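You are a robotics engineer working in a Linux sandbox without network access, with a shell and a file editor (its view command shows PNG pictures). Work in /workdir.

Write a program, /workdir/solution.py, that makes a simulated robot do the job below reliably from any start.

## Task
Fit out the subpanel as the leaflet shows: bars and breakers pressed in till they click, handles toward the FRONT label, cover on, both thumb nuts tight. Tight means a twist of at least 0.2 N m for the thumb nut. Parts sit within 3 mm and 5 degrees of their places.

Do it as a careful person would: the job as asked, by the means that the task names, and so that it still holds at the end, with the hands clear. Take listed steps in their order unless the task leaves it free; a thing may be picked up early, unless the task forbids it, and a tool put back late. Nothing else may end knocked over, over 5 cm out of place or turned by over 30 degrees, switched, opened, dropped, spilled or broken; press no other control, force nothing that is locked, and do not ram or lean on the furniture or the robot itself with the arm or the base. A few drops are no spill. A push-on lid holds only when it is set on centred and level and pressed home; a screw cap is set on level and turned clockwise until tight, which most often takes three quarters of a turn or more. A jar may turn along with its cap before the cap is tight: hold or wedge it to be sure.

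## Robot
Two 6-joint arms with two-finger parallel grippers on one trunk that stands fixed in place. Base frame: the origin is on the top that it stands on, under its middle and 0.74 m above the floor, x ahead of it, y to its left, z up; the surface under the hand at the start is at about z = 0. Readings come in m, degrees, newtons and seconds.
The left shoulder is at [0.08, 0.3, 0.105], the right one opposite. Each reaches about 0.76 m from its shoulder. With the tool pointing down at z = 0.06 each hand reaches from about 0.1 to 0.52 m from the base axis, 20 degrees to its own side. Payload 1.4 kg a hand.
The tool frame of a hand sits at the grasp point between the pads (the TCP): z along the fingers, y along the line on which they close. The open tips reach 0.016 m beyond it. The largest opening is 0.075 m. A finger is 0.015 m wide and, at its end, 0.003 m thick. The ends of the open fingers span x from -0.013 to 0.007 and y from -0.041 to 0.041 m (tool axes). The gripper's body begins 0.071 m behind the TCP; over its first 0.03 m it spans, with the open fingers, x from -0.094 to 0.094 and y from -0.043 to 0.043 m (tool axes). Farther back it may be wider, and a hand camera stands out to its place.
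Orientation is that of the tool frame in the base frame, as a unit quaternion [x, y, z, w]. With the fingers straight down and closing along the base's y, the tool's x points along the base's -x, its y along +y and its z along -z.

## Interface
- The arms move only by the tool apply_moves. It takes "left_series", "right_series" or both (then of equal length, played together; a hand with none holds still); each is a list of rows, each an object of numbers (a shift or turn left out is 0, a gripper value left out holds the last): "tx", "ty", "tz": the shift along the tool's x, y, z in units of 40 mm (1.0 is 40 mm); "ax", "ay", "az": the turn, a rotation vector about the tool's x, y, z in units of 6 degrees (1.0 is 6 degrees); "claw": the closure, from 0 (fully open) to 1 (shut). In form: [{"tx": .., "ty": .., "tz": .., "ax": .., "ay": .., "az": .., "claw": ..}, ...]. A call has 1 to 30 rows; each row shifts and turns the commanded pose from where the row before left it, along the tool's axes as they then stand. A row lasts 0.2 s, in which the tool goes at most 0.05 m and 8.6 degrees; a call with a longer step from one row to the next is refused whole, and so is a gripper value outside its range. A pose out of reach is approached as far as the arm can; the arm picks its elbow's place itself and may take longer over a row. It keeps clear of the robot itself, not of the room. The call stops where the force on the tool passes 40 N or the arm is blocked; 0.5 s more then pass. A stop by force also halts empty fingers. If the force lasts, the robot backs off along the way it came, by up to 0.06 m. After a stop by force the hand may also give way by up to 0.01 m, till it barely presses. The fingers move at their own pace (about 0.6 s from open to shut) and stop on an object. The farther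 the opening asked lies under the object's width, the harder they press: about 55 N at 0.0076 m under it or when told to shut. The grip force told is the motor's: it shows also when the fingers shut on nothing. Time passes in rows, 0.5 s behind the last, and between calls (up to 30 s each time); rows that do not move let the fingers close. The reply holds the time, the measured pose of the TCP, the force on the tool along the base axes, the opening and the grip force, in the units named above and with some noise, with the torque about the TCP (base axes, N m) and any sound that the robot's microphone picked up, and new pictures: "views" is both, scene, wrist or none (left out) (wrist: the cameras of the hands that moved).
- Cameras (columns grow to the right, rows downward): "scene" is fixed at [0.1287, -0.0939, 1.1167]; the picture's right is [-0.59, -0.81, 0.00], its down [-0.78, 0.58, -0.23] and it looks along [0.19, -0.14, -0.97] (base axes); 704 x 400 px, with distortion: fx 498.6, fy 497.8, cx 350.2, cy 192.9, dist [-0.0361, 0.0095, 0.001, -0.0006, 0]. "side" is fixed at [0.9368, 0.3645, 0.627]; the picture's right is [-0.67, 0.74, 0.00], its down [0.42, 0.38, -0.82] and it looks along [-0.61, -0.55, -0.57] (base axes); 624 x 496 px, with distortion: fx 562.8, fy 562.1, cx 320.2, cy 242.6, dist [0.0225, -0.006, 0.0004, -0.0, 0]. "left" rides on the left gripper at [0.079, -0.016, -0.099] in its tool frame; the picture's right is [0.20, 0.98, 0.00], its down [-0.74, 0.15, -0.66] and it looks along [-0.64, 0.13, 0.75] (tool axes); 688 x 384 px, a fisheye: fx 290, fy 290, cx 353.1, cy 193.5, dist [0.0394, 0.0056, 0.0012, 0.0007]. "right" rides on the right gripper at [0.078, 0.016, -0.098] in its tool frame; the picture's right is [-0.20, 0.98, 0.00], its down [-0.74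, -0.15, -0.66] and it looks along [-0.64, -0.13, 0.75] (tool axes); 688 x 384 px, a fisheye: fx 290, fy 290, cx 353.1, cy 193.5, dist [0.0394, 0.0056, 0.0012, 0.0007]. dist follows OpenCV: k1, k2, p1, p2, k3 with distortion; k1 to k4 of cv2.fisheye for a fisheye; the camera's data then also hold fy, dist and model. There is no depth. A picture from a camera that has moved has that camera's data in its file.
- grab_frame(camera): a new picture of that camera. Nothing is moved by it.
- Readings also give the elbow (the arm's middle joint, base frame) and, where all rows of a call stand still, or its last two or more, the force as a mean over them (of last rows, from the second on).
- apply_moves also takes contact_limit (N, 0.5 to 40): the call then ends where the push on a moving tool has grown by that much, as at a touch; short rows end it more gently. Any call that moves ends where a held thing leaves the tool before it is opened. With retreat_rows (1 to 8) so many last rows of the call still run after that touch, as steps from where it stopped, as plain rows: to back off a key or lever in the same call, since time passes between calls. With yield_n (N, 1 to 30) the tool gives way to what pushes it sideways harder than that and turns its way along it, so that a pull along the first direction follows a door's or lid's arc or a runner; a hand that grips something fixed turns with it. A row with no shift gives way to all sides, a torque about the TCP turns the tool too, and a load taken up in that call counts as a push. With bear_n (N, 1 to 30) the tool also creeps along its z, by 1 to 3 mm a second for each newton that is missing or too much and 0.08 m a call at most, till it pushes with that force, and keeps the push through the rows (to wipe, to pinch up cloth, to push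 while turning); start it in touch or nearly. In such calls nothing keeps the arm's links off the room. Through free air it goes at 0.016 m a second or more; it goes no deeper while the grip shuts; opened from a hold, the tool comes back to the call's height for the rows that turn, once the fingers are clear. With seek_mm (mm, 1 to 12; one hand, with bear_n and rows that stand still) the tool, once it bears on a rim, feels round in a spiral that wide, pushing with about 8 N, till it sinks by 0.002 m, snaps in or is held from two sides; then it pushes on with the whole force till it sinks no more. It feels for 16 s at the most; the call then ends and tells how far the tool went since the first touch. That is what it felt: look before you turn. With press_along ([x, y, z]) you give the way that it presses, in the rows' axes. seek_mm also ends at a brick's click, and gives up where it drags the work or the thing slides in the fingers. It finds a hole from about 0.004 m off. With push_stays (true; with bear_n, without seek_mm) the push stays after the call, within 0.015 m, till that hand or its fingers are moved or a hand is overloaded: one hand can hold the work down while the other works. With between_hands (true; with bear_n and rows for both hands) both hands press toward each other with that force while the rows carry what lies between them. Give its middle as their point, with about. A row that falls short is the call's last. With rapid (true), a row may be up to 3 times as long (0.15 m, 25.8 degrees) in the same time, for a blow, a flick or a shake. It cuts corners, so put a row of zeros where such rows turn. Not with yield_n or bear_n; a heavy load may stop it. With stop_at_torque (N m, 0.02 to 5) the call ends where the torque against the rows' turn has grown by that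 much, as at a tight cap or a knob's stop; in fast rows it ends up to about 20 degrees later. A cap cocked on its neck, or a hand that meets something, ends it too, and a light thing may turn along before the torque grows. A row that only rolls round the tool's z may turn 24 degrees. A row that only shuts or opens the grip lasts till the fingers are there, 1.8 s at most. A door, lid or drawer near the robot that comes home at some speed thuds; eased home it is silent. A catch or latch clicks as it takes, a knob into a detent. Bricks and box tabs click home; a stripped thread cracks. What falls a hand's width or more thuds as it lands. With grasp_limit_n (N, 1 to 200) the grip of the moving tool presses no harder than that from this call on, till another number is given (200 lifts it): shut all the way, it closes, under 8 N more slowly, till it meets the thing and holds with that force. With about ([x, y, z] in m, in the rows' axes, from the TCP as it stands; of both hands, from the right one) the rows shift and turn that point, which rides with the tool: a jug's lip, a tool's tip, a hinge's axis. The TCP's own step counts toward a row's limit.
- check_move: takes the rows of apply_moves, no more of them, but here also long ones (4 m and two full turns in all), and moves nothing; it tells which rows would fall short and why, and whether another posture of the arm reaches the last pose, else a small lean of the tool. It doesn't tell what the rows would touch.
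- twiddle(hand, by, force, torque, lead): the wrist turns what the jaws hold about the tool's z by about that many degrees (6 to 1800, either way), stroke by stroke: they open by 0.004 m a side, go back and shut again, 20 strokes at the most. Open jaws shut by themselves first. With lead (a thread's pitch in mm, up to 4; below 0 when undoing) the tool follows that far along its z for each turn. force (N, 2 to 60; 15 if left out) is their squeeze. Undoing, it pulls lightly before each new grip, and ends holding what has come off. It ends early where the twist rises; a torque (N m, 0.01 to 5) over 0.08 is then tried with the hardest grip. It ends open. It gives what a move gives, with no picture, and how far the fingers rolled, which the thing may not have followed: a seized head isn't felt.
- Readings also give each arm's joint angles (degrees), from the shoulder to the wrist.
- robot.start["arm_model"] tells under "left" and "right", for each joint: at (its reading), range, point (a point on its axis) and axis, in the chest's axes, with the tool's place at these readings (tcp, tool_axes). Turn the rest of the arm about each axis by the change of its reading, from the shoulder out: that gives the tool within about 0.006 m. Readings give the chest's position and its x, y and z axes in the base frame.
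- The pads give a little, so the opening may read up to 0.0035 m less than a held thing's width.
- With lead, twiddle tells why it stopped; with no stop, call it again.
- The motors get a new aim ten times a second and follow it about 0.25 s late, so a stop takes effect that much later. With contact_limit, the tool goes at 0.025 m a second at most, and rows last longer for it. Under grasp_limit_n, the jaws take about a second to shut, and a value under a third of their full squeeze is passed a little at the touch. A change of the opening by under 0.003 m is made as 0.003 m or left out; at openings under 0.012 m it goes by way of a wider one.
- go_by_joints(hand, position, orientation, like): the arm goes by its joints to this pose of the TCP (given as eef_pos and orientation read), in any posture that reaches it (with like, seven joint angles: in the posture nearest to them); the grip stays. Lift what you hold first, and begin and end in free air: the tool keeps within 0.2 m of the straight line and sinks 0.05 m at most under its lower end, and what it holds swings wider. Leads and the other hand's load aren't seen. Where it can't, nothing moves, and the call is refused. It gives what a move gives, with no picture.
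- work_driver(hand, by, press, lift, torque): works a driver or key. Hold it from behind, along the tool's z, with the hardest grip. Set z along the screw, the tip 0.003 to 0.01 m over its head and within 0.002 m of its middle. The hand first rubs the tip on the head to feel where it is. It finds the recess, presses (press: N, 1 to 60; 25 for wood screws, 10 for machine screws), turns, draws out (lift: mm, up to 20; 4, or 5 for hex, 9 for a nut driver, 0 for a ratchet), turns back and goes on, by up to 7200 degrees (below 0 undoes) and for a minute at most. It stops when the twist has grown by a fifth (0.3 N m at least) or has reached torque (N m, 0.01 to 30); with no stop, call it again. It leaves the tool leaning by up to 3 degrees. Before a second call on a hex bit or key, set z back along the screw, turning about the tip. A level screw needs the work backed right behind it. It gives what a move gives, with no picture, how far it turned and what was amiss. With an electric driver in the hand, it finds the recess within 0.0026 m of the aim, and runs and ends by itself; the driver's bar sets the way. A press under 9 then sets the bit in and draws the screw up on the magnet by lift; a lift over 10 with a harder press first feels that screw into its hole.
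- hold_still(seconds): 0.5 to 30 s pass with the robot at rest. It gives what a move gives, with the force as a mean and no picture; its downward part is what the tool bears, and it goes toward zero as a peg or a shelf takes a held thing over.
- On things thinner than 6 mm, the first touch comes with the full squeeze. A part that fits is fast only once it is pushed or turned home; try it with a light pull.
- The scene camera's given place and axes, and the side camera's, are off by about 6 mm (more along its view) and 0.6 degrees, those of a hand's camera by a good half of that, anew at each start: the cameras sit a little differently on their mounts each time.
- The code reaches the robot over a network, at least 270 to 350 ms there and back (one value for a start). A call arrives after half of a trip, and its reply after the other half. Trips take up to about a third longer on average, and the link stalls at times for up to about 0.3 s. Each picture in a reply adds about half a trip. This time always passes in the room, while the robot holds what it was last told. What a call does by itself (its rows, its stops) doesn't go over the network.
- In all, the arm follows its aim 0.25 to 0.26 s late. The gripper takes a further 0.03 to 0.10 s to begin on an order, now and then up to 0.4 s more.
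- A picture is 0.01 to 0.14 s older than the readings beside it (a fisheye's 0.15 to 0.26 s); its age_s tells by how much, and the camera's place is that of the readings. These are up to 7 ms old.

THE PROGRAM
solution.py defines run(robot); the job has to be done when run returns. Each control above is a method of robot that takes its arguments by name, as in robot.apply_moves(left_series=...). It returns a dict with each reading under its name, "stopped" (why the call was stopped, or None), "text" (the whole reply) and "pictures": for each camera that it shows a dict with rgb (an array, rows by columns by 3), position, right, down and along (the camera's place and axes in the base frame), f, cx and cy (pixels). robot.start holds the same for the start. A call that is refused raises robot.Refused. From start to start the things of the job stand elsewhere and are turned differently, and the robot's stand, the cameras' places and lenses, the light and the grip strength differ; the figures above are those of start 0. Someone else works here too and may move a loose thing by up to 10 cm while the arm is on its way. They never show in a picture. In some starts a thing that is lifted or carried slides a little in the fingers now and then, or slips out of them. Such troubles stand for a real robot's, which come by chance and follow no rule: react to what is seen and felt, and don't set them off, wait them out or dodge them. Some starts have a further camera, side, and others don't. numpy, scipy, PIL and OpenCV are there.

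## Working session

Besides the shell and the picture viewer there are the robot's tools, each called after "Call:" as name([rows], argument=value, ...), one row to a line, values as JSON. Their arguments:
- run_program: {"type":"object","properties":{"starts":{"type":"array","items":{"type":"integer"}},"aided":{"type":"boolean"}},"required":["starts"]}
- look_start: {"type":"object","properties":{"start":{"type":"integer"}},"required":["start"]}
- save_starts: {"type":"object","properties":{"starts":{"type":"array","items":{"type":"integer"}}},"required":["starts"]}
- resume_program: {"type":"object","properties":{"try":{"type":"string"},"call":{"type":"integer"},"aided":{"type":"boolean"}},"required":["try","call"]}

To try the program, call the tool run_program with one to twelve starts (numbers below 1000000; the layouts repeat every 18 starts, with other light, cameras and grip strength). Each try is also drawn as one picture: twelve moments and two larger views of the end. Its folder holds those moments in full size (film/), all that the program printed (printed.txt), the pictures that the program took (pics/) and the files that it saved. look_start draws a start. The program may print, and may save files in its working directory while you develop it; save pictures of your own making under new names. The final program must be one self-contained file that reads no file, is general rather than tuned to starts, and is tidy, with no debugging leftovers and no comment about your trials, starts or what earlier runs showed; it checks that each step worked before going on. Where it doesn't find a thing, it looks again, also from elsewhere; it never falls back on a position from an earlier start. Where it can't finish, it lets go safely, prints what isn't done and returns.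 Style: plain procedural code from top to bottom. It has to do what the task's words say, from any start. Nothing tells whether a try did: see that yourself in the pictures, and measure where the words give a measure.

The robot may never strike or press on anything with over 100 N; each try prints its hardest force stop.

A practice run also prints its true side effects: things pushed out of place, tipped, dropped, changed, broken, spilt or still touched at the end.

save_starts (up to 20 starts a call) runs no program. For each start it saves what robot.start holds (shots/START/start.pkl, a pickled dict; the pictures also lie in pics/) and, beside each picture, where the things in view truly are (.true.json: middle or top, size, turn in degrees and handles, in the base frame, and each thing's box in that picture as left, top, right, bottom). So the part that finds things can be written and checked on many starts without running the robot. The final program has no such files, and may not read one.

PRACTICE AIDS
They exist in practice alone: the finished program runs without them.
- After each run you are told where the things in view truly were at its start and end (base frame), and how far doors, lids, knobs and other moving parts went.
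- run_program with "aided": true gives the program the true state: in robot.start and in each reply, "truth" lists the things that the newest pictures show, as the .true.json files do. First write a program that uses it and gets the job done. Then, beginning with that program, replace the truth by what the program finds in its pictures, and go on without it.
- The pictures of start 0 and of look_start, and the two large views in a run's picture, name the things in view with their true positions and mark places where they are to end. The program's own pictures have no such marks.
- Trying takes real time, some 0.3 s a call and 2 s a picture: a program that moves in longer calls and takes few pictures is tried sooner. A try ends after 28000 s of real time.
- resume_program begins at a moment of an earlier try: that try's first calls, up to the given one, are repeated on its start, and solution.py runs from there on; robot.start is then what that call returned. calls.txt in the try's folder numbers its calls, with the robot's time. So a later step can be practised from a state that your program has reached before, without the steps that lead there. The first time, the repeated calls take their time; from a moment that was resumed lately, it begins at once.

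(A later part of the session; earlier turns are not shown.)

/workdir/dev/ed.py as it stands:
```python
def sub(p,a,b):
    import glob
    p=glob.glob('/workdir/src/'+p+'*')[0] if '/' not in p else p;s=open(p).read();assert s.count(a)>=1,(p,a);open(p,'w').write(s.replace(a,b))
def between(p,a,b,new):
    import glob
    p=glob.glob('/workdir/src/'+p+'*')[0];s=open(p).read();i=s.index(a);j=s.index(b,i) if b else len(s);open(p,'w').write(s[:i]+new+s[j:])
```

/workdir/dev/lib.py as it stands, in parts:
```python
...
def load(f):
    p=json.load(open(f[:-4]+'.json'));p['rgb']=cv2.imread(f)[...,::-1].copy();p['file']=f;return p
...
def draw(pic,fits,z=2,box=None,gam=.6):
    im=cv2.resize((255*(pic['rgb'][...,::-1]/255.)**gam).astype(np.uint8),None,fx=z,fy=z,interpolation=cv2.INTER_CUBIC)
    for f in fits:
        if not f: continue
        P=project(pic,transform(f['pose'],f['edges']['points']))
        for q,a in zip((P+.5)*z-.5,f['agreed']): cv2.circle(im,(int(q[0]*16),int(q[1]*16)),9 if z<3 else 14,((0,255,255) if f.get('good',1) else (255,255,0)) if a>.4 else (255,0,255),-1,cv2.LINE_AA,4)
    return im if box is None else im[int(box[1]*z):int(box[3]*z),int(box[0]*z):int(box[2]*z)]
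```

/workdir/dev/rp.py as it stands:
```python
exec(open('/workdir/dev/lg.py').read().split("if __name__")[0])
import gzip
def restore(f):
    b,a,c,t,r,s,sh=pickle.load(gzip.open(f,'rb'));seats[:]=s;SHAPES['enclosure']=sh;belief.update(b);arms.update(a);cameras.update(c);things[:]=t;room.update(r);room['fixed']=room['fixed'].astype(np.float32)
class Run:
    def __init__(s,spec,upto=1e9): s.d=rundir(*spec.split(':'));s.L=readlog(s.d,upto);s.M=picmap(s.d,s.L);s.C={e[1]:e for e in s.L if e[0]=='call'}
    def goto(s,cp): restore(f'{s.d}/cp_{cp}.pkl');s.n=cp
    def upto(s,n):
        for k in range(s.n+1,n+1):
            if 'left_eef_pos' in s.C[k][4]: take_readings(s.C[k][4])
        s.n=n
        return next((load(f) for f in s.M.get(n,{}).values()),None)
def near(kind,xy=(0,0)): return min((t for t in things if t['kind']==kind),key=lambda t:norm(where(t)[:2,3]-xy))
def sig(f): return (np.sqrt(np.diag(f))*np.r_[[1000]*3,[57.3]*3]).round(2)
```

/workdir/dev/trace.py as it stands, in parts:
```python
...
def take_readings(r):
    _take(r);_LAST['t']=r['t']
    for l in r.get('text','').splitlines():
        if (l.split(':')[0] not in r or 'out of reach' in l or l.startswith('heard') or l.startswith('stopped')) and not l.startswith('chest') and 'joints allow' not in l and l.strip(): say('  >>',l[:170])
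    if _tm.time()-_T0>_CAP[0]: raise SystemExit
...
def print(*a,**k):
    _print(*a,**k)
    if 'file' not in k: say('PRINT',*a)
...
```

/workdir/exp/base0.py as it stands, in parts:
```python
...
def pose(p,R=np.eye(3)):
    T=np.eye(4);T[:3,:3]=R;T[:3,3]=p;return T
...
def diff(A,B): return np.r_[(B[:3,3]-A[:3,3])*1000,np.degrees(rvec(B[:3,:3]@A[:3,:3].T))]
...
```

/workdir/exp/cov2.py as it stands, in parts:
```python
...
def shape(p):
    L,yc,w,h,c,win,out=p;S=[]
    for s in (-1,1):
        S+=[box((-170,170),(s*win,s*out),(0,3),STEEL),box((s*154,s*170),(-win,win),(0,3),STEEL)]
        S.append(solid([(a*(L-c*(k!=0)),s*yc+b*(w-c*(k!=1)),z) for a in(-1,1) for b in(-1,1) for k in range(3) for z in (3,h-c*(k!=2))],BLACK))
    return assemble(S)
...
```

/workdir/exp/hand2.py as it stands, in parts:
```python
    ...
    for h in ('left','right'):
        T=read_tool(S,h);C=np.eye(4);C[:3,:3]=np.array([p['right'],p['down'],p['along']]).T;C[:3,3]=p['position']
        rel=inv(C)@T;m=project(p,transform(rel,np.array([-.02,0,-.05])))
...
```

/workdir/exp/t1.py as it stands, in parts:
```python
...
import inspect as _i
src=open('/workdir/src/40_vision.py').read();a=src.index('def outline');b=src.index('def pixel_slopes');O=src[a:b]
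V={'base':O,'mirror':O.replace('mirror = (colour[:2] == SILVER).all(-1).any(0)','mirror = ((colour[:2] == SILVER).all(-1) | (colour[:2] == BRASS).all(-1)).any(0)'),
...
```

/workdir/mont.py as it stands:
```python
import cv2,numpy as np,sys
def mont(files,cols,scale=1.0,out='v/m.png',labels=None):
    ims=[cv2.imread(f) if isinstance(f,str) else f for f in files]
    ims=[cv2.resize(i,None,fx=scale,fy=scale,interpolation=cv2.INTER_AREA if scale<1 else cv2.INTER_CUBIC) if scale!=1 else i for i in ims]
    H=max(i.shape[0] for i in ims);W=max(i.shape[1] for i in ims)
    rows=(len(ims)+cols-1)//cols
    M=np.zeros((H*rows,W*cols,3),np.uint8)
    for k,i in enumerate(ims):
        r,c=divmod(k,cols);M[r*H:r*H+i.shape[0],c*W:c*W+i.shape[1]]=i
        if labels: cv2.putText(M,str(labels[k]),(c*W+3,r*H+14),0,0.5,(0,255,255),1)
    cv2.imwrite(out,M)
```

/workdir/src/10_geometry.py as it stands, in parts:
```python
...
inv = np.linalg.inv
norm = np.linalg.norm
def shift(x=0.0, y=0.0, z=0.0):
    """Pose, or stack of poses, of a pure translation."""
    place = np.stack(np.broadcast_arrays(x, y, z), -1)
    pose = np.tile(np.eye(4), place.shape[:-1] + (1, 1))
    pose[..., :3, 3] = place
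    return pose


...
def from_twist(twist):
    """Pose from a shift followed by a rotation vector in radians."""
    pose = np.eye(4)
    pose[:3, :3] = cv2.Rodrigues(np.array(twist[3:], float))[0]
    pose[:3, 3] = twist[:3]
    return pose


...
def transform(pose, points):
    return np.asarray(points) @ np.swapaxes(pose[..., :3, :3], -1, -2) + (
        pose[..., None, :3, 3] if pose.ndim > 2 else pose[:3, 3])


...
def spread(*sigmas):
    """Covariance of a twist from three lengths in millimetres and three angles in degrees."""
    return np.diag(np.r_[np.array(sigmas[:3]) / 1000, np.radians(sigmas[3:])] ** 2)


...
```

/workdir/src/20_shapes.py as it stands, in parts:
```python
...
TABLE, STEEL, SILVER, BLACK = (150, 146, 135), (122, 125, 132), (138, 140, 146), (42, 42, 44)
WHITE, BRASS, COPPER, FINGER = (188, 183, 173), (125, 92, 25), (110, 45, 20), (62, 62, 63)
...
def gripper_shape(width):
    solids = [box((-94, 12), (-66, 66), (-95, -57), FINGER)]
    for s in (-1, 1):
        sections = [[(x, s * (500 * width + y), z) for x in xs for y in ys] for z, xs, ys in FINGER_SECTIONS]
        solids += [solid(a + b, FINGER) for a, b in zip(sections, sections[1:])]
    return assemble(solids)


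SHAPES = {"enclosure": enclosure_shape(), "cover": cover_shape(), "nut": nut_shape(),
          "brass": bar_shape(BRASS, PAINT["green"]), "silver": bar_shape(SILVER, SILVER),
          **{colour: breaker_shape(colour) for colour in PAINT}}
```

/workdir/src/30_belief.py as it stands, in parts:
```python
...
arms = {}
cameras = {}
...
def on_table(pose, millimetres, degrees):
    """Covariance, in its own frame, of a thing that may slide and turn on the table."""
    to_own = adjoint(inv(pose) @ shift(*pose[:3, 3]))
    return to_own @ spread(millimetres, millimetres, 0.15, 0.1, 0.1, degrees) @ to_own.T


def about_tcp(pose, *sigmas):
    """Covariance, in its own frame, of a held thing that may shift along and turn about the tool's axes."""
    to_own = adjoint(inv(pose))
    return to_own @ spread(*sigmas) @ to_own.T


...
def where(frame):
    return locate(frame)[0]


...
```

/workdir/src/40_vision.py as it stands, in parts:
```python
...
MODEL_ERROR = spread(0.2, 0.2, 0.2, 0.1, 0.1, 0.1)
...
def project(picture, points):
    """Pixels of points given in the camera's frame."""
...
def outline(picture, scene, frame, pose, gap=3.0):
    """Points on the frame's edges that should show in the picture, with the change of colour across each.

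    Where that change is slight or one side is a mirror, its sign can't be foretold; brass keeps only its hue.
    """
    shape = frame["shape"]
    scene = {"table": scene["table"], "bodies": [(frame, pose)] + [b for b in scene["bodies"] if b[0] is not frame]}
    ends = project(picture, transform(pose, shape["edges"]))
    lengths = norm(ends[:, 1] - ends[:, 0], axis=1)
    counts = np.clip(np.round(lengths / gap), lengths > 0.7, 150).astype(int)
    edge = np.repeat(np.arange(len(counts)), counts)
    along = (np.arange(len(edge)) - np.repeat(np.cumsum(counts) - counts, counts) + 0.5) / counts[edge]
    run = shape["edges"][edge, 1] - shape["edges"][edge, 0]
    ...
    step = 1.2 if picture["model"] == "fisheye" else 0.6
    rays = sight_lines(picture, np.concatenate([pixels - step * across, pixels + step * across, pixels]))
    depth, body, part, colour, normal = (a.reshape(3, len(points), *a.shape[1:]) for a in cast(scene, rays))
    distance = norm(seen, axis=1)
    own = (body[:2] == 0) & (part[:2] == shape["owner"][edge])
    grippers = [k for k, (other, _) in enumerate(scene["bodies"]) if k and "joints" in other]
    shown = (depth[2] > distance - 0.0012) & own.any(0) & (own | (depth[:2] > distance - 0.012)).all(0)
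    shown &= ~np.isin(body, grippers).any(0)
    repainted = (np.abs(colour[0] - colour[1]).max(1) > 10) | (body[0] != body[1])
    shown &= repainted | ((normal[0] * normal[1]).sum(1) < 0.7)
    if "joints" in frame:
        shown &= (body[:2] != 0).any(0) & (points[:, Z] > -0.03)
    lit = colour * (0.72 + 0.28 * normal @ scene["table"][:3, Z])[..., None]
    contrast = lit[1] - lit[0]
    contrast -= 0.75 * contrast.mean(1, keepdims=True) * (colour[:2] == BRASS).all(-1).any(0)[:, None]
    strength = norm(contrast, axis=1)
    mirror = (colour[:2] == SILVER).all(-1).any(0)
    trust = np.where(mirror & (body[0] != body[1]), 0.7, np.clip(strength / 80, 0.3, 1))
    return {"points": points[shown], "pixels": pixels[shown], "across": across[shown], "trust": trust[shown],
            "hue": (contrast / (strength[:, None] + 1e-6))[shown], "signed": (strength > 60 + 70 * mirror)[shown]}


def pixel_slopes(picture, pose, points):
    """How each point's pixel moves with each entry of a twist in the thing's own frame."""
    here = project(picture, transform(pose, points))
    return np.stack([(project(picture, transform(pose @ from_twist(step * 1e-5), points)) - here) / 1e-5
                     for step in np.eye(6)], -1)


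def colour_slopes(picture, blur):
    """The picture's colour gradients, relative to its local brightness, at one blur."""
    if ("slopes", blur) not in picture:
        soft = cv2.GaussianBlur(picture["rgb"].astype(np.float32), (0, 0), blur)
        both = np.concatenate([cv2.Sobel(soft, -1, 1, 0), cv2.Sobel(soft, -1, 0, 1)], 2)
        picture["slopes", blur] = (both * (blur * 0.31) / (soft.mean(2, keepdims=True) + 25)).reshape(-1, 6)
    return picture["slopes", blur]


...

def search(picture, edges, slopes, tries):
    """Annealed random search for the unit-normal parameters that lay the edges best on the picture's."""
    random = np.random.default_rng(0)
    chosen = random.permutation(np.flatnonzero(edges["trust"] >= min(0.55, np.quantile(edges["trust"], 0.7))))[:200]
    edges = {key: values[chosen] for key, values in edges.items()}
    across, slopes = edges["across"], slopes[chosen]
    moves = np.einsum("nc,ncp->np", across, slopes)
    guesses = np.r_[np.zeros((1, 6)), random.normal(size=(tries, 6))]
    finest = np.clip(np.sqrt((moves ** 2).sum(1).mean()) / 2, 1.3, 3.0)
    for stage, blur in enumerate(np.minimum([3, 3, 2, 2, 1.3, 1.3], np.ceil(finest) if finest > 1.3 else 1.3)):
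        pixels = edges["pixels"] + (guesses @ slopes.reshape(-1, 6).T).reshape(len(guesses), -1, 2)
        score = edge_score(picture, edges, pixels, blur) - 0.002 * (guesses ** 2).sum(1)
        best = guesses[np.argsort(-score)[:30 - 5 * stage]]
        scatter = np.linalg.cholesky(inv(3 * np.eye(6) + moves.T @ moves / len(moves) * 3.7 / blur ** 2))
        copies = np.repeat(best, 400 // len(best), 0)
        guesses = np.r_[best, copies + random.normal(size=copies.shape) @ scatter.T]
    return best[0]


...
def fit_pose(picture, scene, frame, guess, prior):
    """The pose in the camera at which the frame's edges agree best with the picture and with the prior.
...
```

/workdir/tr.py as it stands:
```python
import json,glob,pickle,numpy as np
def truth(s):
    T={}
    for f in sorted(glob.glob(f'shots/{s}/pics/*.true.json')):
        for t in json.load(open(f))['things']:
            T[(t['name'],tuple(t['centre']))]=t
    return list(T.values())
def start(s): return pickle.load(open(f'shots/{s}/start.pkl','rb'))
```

View /workdir/v/m1.png

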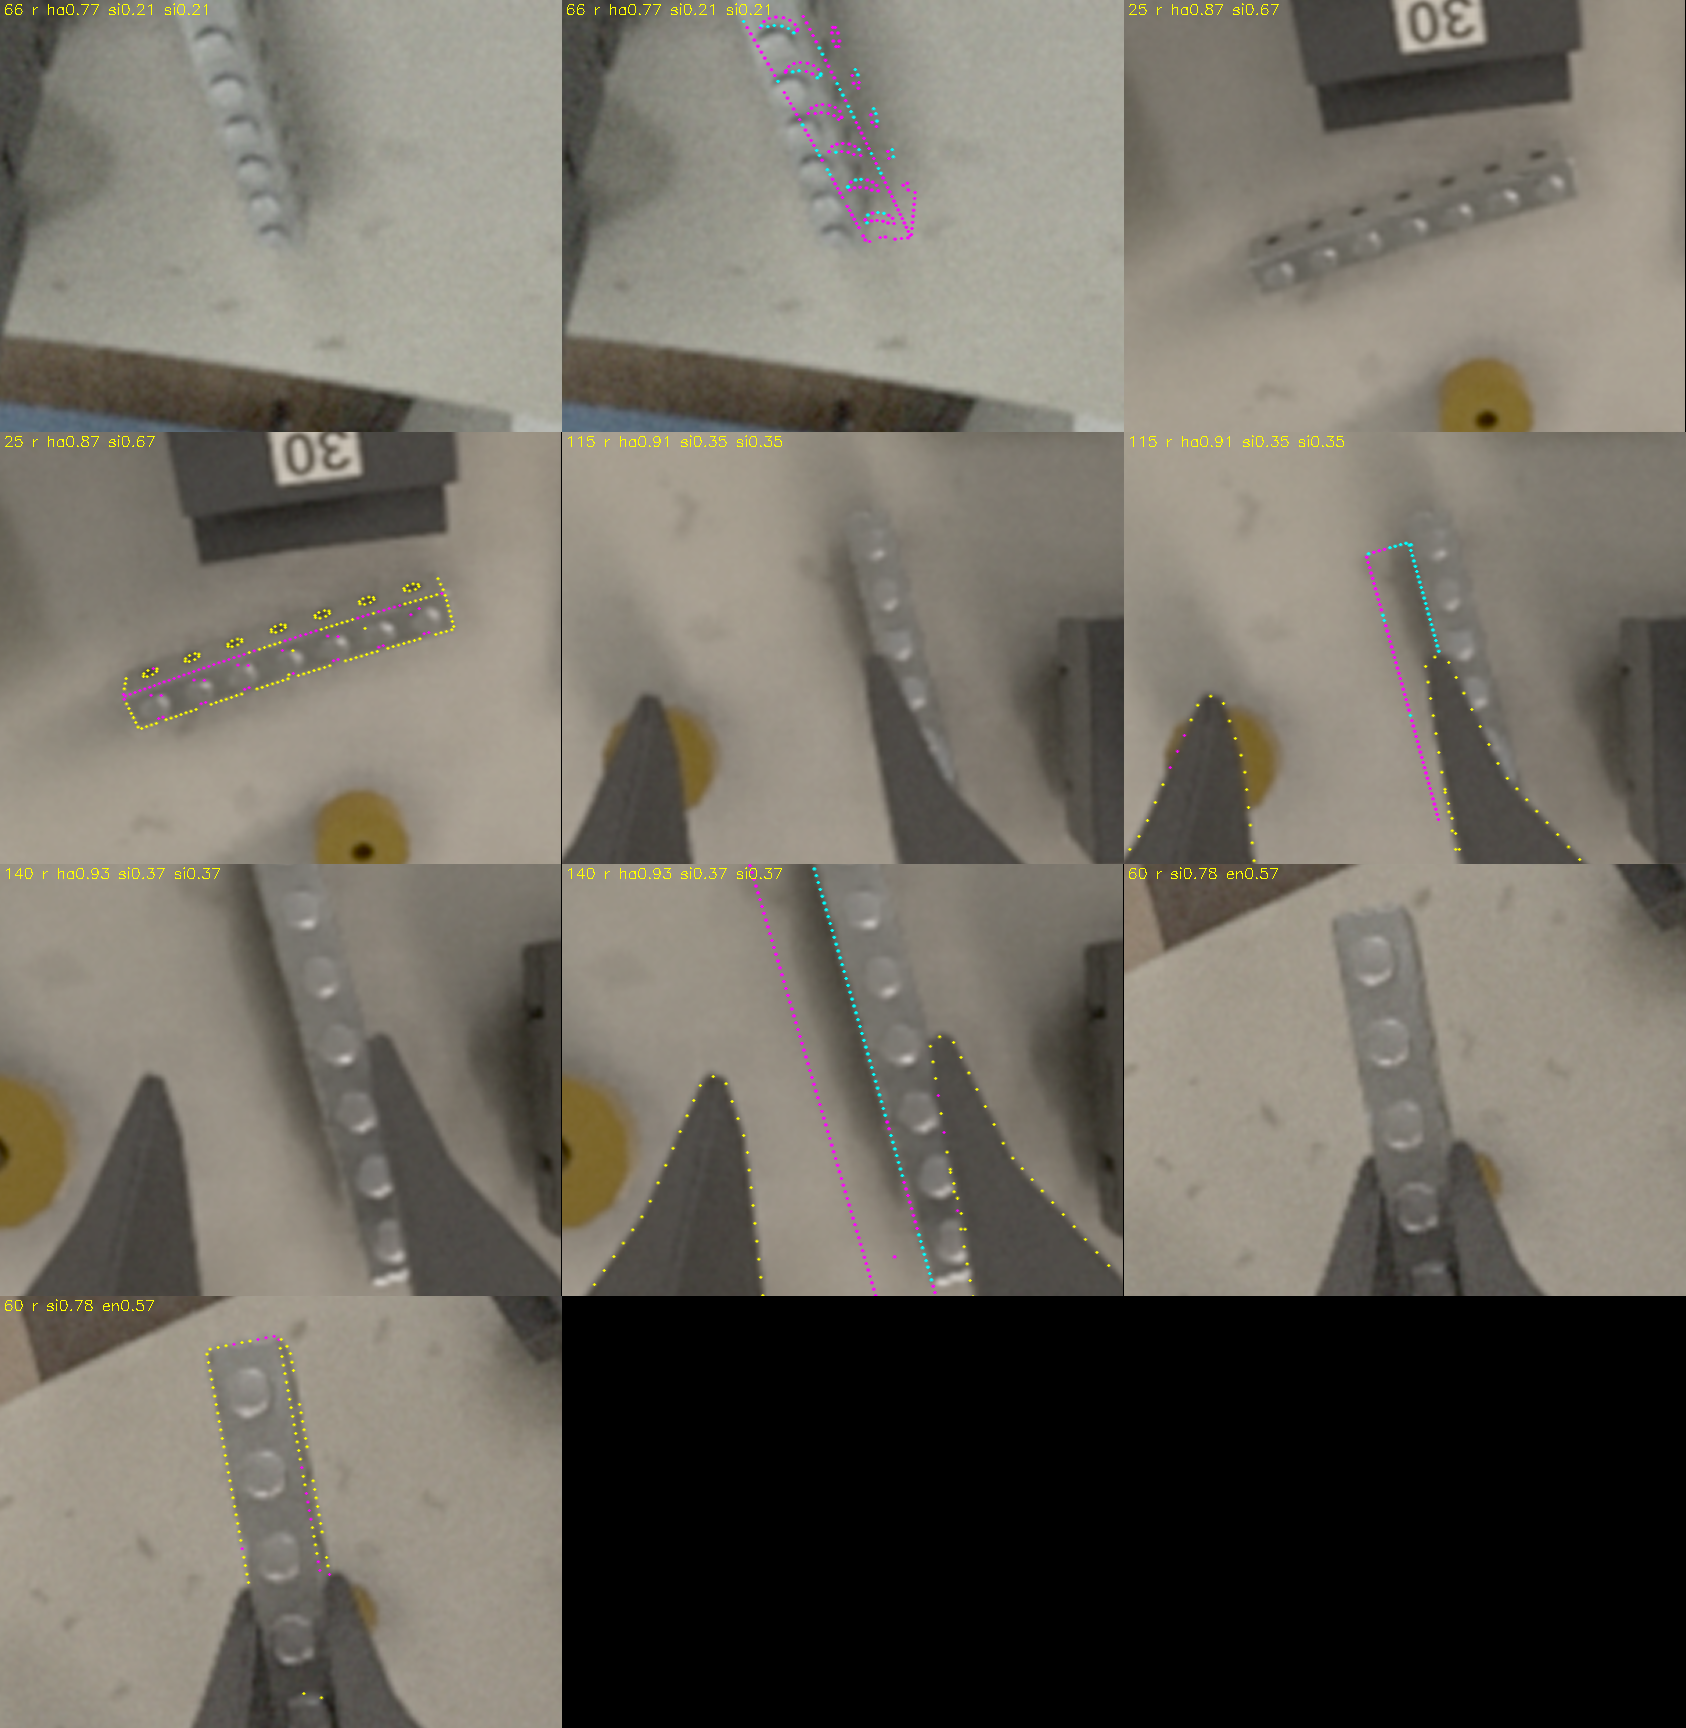

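```bash
cd /workdir; ls -d runs/*/pics | awk -F/ '{print $2}' | tr '\n' ' '; du -sh runs; cat > exp/sv0.py <<'E'
exec(open('/workdir/dev/rp.py').read())
out=[]
for d in sorted(glob.glob('/workdir/runs/02[1-9]_start*')):
    if not glob.glob(d+'/pics/*.png') or not glob.glob(d+'/cp_*.pkl'): continue
    n,s=d[-len(os.path.basename(d)):].split('_start')
    try: R=Run(f'{int(n)}:{s}',450)
    except Exception as e: print(d,e);continue
    cps=sorted(int(os.path.basename(f)[3:-4]) for f in glob.glob(d+'/cp_*.pkl'))
    F={}
    for e in R.L:
        if e[0]=='fit' and e[3]=='silver' and e[2]!='scene' and e[1] in R.M and (e[1] not in F or e[4]['support']>F[e[1]][4]['support']): F[e[1]]=e
    k=0
    for c,e in F.items():
        cp=max([x for x in cps if x<=c],default=None)
        if cp is None or cp<5: cp=min(x for x in cps if x>5)
        try:
            R.goto(cp);take_readings(R.C[c][4])
        except Exception as x: continue
        cam=cameras[e[2]];a=arms[e[2]];pose=e[4]['pose'];rel=inv(where(cam))@where(a)
        held=a['width']<.018 and norm(pose[:3,3]-rel[:3,3])<.04
        if norm(pose[:3,3])>.4: continue
        out.append(dict(run=f'{int(n)}:{s}',call=c,file=R.M[c][e[2]],pose=pose,support=e[4]['support'],hand=rel,width=a['width'],held=held,table=inv(where(cam))));k+=1
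    print(d[-11:],k,end='; ')
pickle.dump(out,open('/workdir/exp/sv.pkl','wb'));print(len(out),sum(o['held'] for o in out))
E
OMP_NUM_THREADS=1 python exp/sv0.py
```

```text
024_start18 024_start21 024_start23 024_start24 024_start25 024_start27 025_start27 026_start27 027_start0 027_start1 027_start2 027_start3 027_start4 027_start5 027_start6 027_start7 027_start8 027_start9 2.0G	runs
024_start18 1; 024_start21 12; 024_start23 19; 024_start24 5; 024_start25 29; 024_start27 29; 025_start27 0; 026_start27 0; /027_start0 32; /027_start1 14; /027_start2 19; /027_start3 57; /027_start4 28; /027_start5 20; /027_start6 0; /027_start7 17; /027_start8 16; /027_start9 29; 327 171
```

```bash
cd /workdir; cat > exp/sv1.py <<'E'
exec(open('/workdir/dev/lib.py').read())
D=pickle.load(open('/workdir/exp/sv.pkl','rb'))
def setup(o):
    p=load(o['file']);hand=dict(shape=gripper_shape(o['width']),joints=1);bar=dict(shape=SHAPES['silver'])
    tb=o['table'].copy();low=transform(inv(tb)@o['pose'],SHAPES['silver']['points'])[:,2].min()
    if not o['held']: tb=tb@shift(z=min(low,0)-.002 if low<0 else 0)
    return p,dict(table=tb,bodies=[(hand,o['hand'])]),bar
def trial(o,p,scene,bar,pose,rng,sig=5,ang=4):
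    W=inv(o['table'])@pose
    prior=(about_tcp(inv(o['hand'])@pose,3,.3,3,1,5,1) if o['held'] else on_table(W,sig,ang)+spread(1.5,1.5,1.5,.7,.7,.7))+MODEL_ERROR
    g=pose@from_twist(np.linalg.cholesky(prior)@rng.normal(size=6))
    return fit_pose(p,scene,bar,g,prior)
if __name__=='__main__':
    exec(open('/workdir/exp/sv_var.py').read())
    T=[];rng=np.random.default_rng(0)
    for i,o in enumerate(D):
        if o['held'] and i%4: continue
        p,scene,bar=setup(o);F=[f for f in (trial(o,p,scene,bar,o['pose'],rng,7,6) for _ in range(8)) if f]
        if not F: continue
        f=max(F,key=lambda f:f['support']);T.append((i,f))
    pickle.dump(T,open('/workdir/exp/sv_t.pkl','wb'));print(len(T))
E
cat > exp/sv_var.py <<'E'
_s=open('/workdir/src/40_vision.py').read()
_s=_s.replace('''    repainted = (np.abs(colour[0] - colour[1]).max(1) > 10) | (body[0] != body[1])
''','''    mirror = (colour[:2] == SILVER).all(-1).any(0)
    rim = mirror & ((body[0] != body[1]) | (part[0] != part[1]))
    repainted = (np.abs(colour[0] - colour[1]).max(1) > 10) | (body[0] != body[1]) | rim
''').replace('''    mirror = (colour[:2] == SILVER).all(-1).any(0)
    trust = np.where(mirror & (body[0] != body[1]), 0.7, np.clip(strength / 80, 0.3, 1))''','''    trust = np.clip(strength / 80, np.where(rim, 0.7, 0.3), 1)''')
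exec(_s)
E
cat > exp/sv2.py <<'E'
exec(open('/workdir/exp/sv1.py').read().split("if __name__")[0])
T=pickle.load(open('/workdir/exp/sv_t.pkl','rb'));T=[t for t in T if not D[t[0]]['held']];T.sort(key=lambda t:t[1]['support'])
a,b=int(sys.argv[1]),int(sys.argv[2]);ims=[];lab=[]
for i,f in T[a:b]:
    o=D[i];p=load(o['file']);P=project(p,transform(f['pose'],f['edges']['points']));r=max(np.ptp(P,axis=0).max()/2+10,25);m=(P.max(0)+P.min(0))/2;z=140/r
    im=draw(p,[f],z);im=cv2.copyMakeBorder(im,200,200,200,200,0);c=(m*z).astype(int)+200;ims.append(im[c[1]-140:c[1]+140,c[0]-140:c[0]+140]);lab.append(f"{i} {o['run']}/{o['call']} {f['support']:.2f} {o['support']:.2f}")
mont(ims,6,1,'v/m1.png',lab);print(len(T))
E
time OMP_NUM_THREADS=1 python exp/sv1.py; python exp/sv2.py 0 30
```

```text
199
156
real	1m36.624s
user	1m34.682s
sys	0m1.367s
```

View /workdir/v/m1.png

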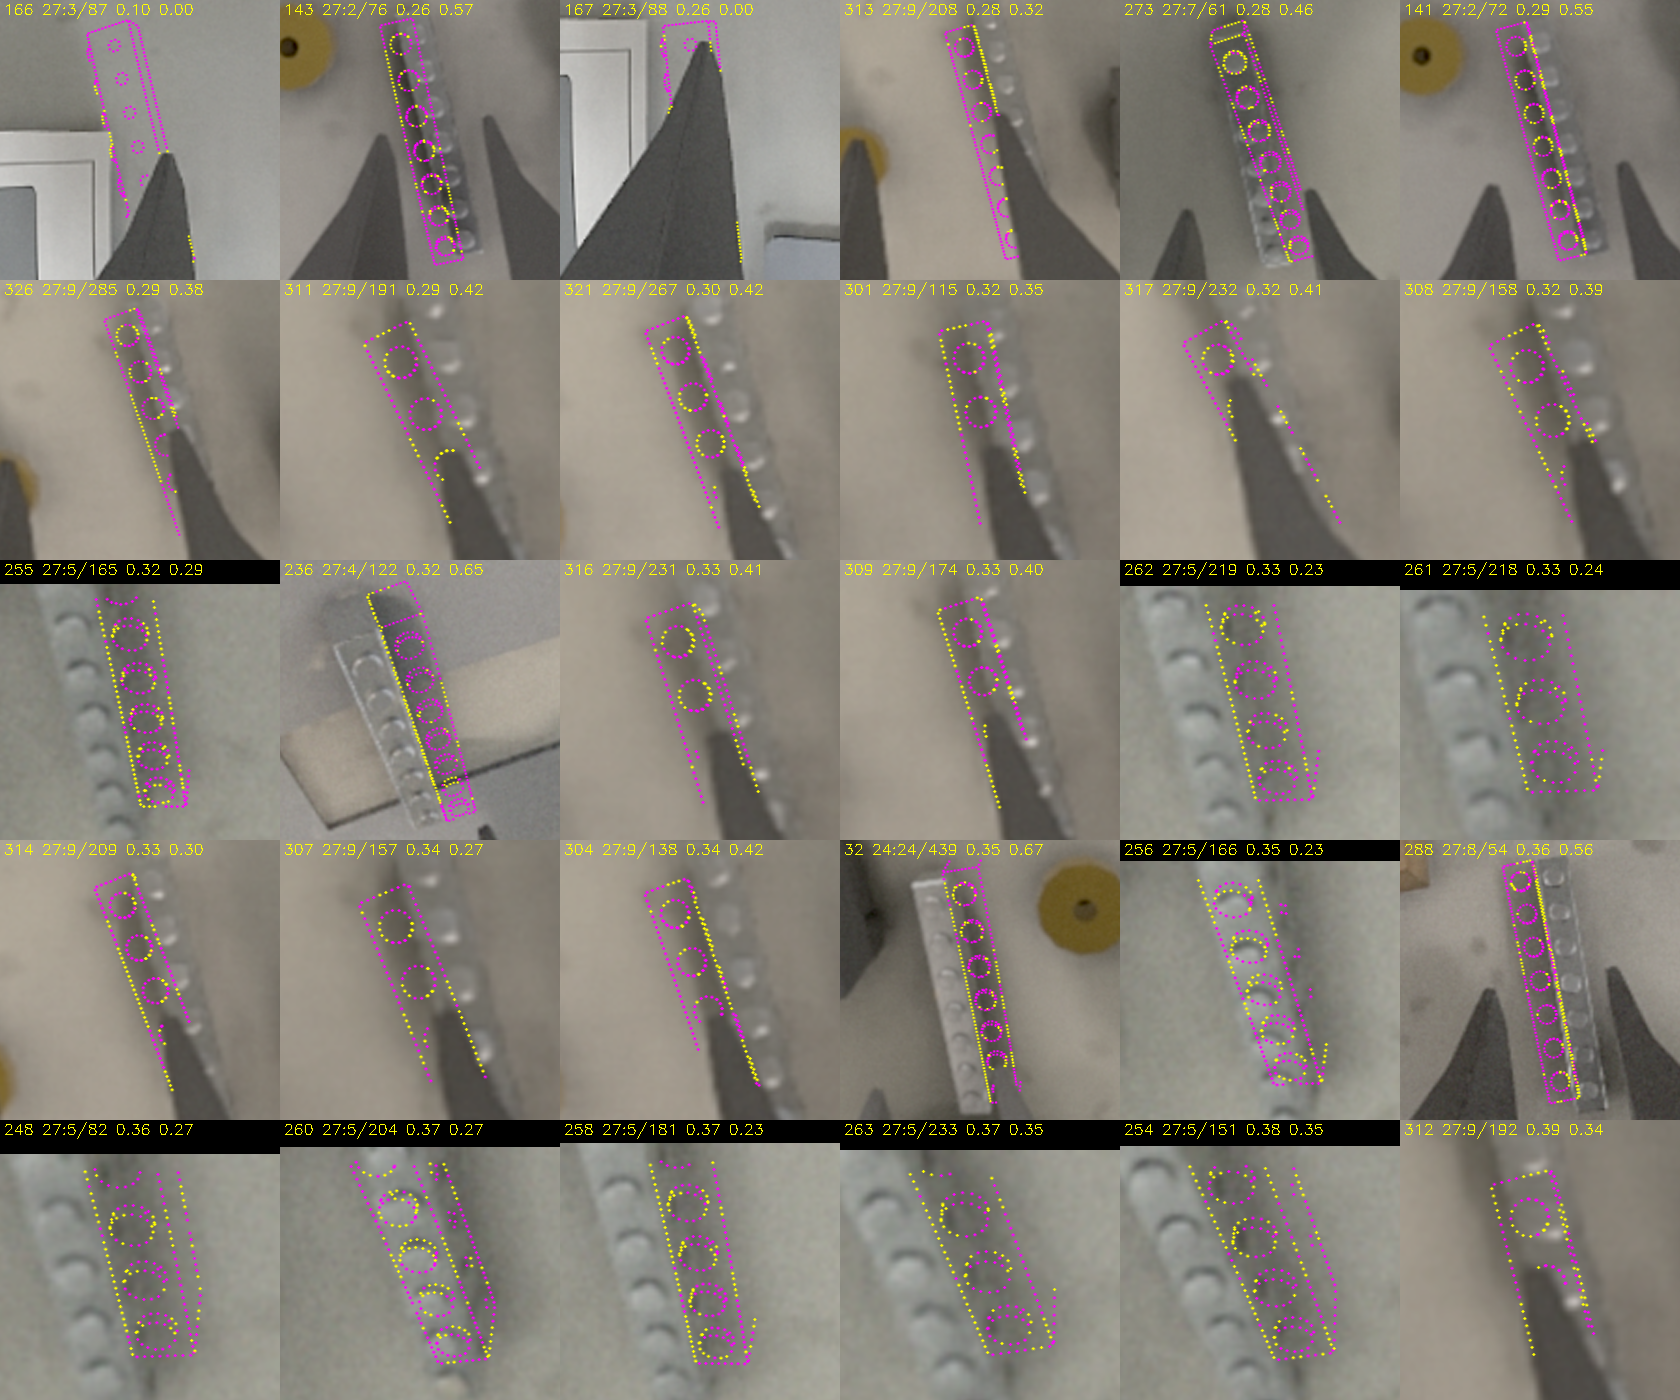

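```bash
cd /workdir; cat > exp/sv3.py <<'E'
exec(open('/workdir/exp/sv1.py').read().split("if __name__")[0])
ims=[];lab=[];seen={}
for i,o in enumerate(D):
    if o['held'] or o['support']<.2: continue
    seen.setdefault(o['run'],[]).append(i)
for run,I in seen.items():
  for i in sorted({I[0],I[len(I)//2]}):
    o=D[i];p=load(o['file']);P=project(p,transform(o['pose'],SHAPES['silver']['points']));r=min(max(np.ptp(P,axis=0).max()/2+14,30),100);m=np.clip((P.max(0)+P.min(0))/2,20,(660,360));z=100/r
    s=cv2.GaussianBlur(p['rgb'].astype(np.float32),(0,0),1.2);ch=(s[...,2]-(s[...,0]+s[...,1])/2)/(s.mean(2)+25)
    x,y=m.astype(int);med=np.median(ch[max(y-30,0):y+30,max(x-30,0):x+30]);C=np.repeat(np.clip(128+(ch-med)*1000,0,255)[...,None],3,2).astype(np.uint8)
    for im in (draw(p,[],z),cv2.resize(C,None,fx=z,fy=z)):
        im=cv2.copyMakeBorder(im,200,200,200,200,0);c=(m*z).astype(int)+200;ims.append(im[c[1]-100:c[1]+100,c[0]-100:c[0]+100]);lab.append(f"{i} {o['run']}/{o['call']}")
mont(ims,8,1,'v/m1.png',lab)
E
python exp/sv3.py
```

```text
(no output)
```

View /workdir/v/m1.png

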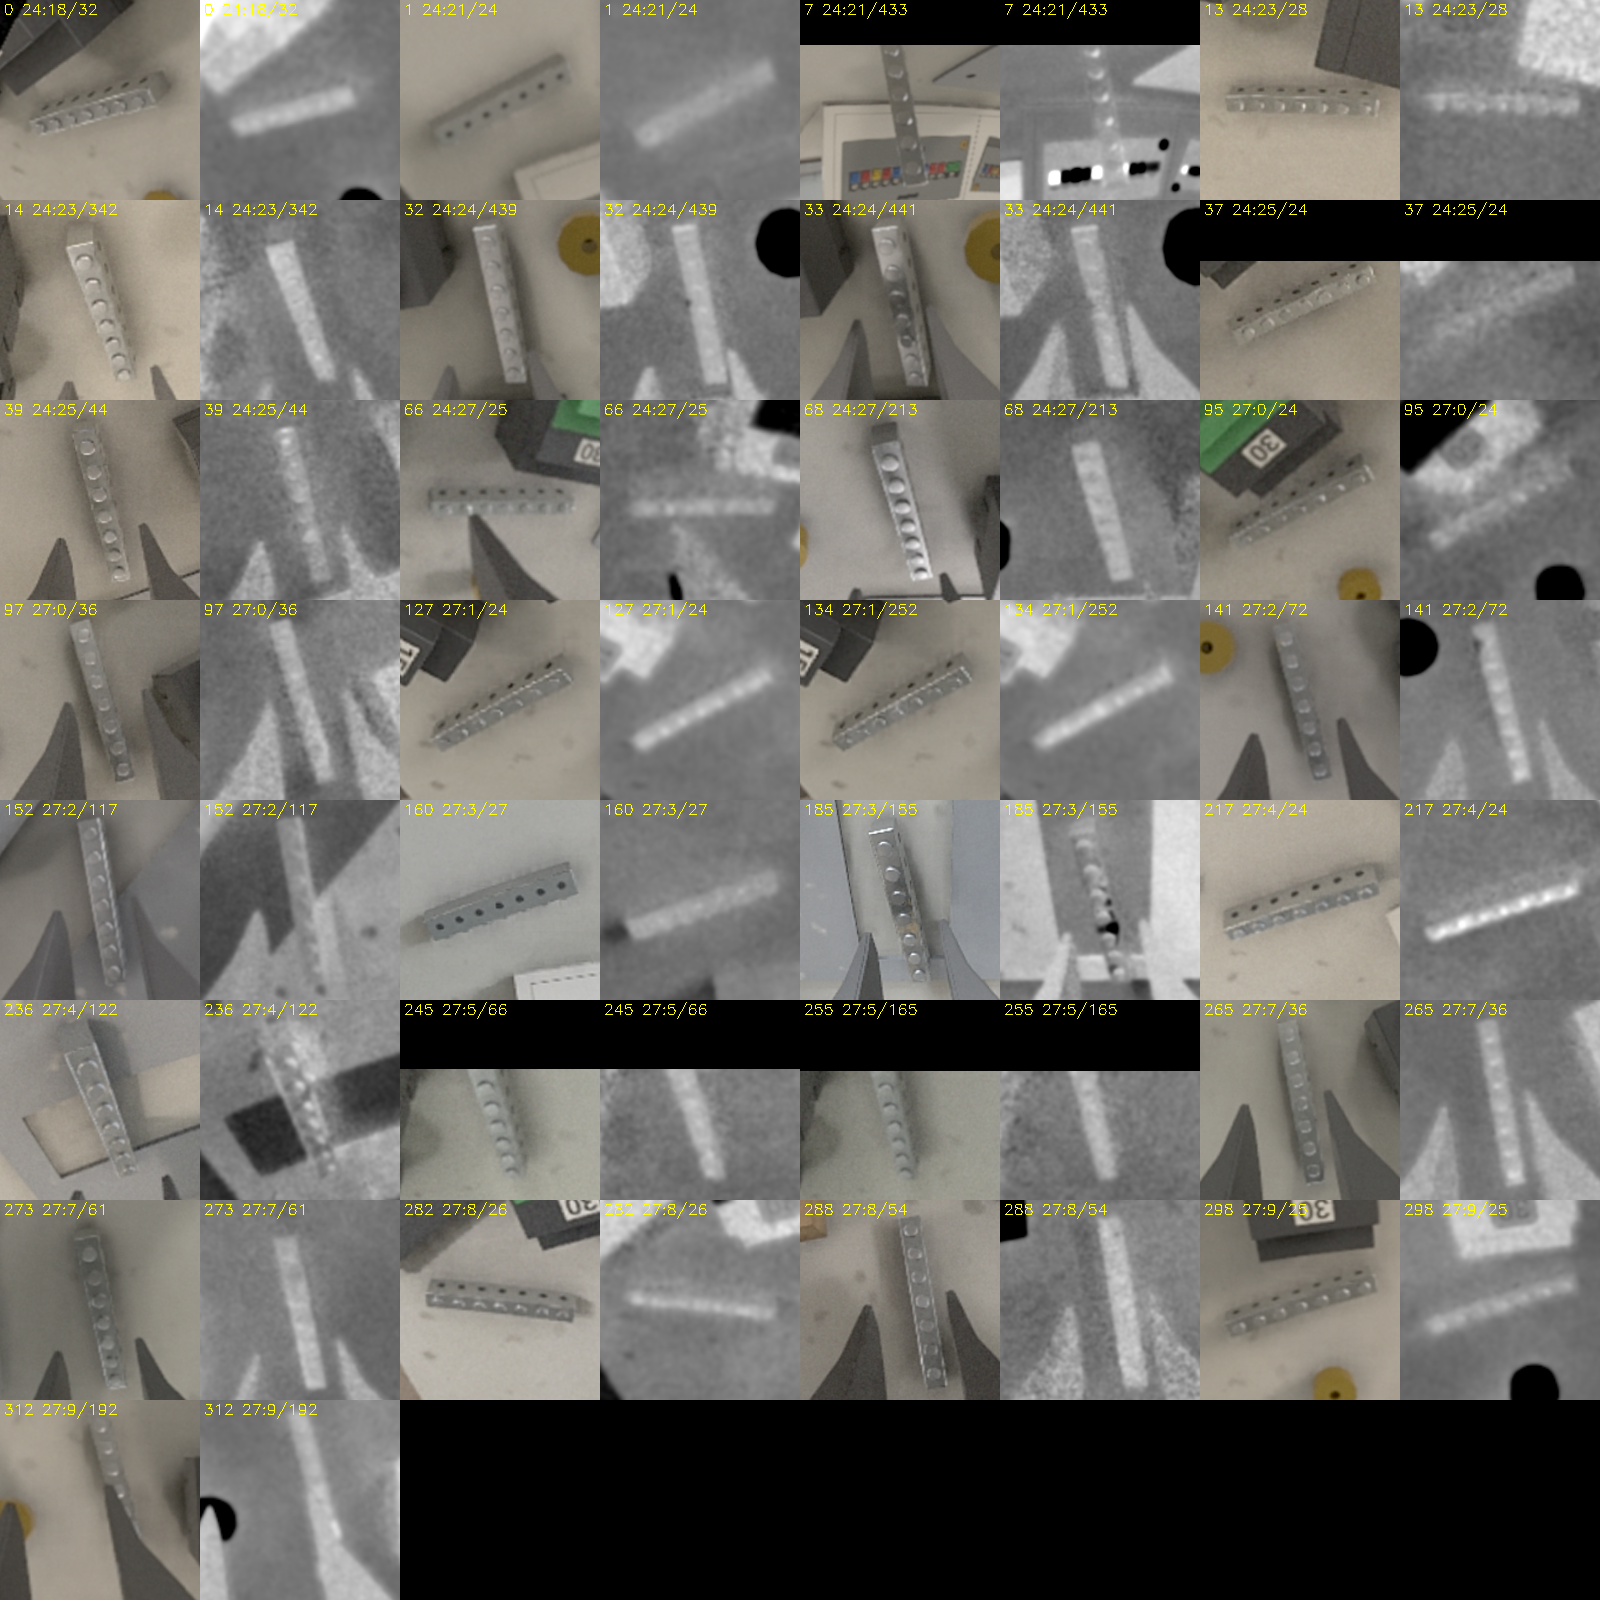

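```bash
cd /workdir; cat > exp/sv4.py <<'E'
exec(open('/workdir/dev/lib.py').read())
ims=[];lab=[]
for s in range(18):
    S=start(s);p=S['pictures']['scene'];t=[t for t in truth(s) if 'silver' in t['name']]
    if not t: continue
    C=np.eye(4);C[:3,:3]=np.array([p['right'],p['down'],p['along']]).T;C[:3,3]=p['position'];m=project(p,transform(inv(C),np.array(t[0]['centre'])));z=2.5
    q=cv2.GaussianBlur(p['rgb'].astype(np.float32),(0,0),1.0);ch=(q[...,2]-(q[...,0]+q[...,1])/2)/(q.mean(2)+25)
    x,y=m.astype(int);med=np.median(ch[max(y-30,0):y+30,max(x-30,0):x+30]);Cc=np.repeat(np.clip(128+(ch-med)*1000,0,255)[...,None],3,2).astype(np.uint8)
    for im in (draw(p,[],z,gam=.8),cv2.resize(Cc,None,fx=z,fy=z)):
        im=cv2.copyMakeBorder(im,200,200,200,200,0);c=(m*z).astype(int)+200;ims.append(im[c[1]-100:c[1]+100,c[0]-100:c[0]+100]);lab.append(f"{s}")
mont(ims,8,1,'v/m1.png',lab)
E
python exp/sv4.py
```

```text
(no output)
```

View /workdir/v/m1.png

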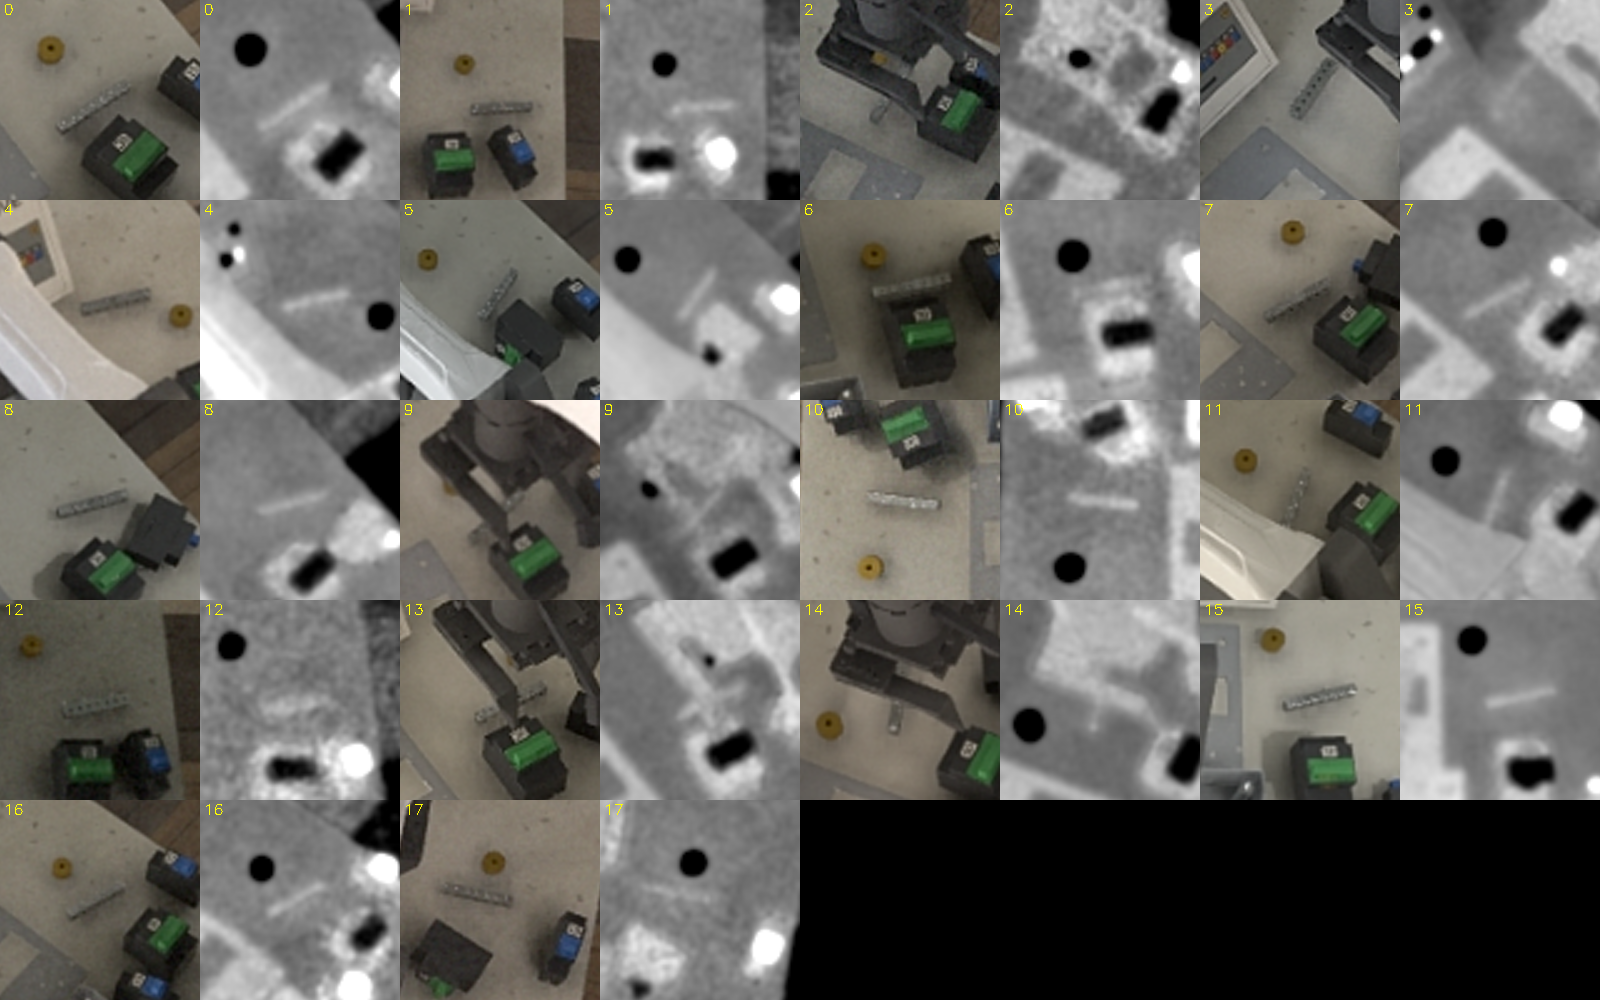

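```bash
cd /workdir; cp src/40_vision.py /tmp/40_old.py; echo "" > exp/sv_var.py; python - <<'E'
exec(open('/workdir/dev/ed.py').read())
sub('40_','''    Where that change is slight or one side is a mirror, its sign can't be foretold; brass keeps only its hue.
''','''    Where that change is slight or one side is a mirror, its sign can't be foretold. Brass keeps only its hue,
    and silver only that it is bluer than the table where it faces up.
''')
sub('40_','''    repainted = (np.abs(colour[0] - colour[1]).max(1) > 10) | (body[0] != body[1])
    shown &= repainted |''','''    mirror, upward = (colour[:2] == SILVER).all(-1), normal @ scene["table"][:3, Z]
    rim = mirror.any(0) & ((body[0] != body[1]) | (part[0] != part[1]))
    bluer = np.diff(1.0 * (mirror & (upward[:2] > 0.7)), axis=0)[0] * ((body[:2] < 0) | mirror).all(0)
    bluer *= shape["radii"][shape["owner"][edge]] > 0.01
    repainted = (np.abs(colour[0] - colour[1]).max(1) > 10) | (body[0] != body[1]) | rim
    shown &= repainted |''')
between('40_','    lit = colour *','def pixel_slopes','''    lit = colour * (0.72 + 0.28 * upward)[..., None]
    contrast = lit[1] - lit[0]
    contrast -= 0.75 * contrast.mean(1, keepdims=True) * (colour[:2] == BRASS).all(-1).any(0)[:, None]
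    strength = norm(contrast, axis=1)
    trust = np.clip(strength / 80, np.maximum(0.3 + 0.2 * rim, 0.7 * np.abs(bluer)), 1)
    edges = {"points": points, "pixels": pixels, "across": across, "trust": trust, "bluer": bluer,
             "hue": contrast / (strength[:, None] + 1e-6), "signed": strength > 60 + 70 * mirror.any(0)}
    return {key: values[shown] for key, values in edges.items()}


''')
between('40_','def colour_slopes','def search','''def blueness(colours):
    """How blue colours are, in light or in shade."""
    return colours @ np.float32((-0.5, -0.5, 1)) / (colours.mean(-1) + 25)


def colour_slopes(picture, blur):
    """The picture's gradients at one blur: of its colours, relative to the local brightness, and of its blueness."""
    if ("slopes", blur) not in picture:
        soft = cv2.GaussianBlur(picture["rgb"].astype(np.float32), (0, 0), blur)
        light, blue = soft.mean(2, keepdims=True) + 25, 6 * blueness(soft)
        both = [np.dstack([cv2.Sobel(soft, -1, *way) / light, cv2.Sobel(blue, -1, *way)]) for way in ((1, 0), (0, 1))]
        picture["slopes", blur] = np.dstack(both).reshape(-1, 8) * (blur * 0.31)
    return picture["slopes", blur]


def edge_score(picture, edges, pixels, blur):
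    """How well the picture's gradients agree with the edges, for many sets of pixels to lay them on."""
    height, width = picture["rgb"].shape[:2]
    by_blue, across = edges["bluer"] != 0, edges["across"]
    hue = np.c_[np.where(edges["signed"][:, None], edges["hue"], 0.58) * ~by_blue[:, None], edges["bluer"]]
    wanted = np.concatenate([hue * across[:, :1], hue * across[:, 1:]], 1).astype(np.float32)
    u, v = np.moveaxis(np.clip(np.rint(pixels), 0, (width - 1, height - 1)).astype(np.int32), -1, 0)
    found = np.einsum("knc,nc->kn", colour_slopes(picture, blur)[v * width + u], wanted)
    return np.where(edges["signed"] | by_blue, np.clip(found, -0.1, 0.45), np.minimum(np.abs(found), 0.25)).mean(1)


''')
E
time OMP_NUM_THREADS=1 python exp/sv1.py; python exp/sv2.py 0 30
```

```text
199
156
real	2m4.407s
user	1m54.285s
sys	0m6.196s
```

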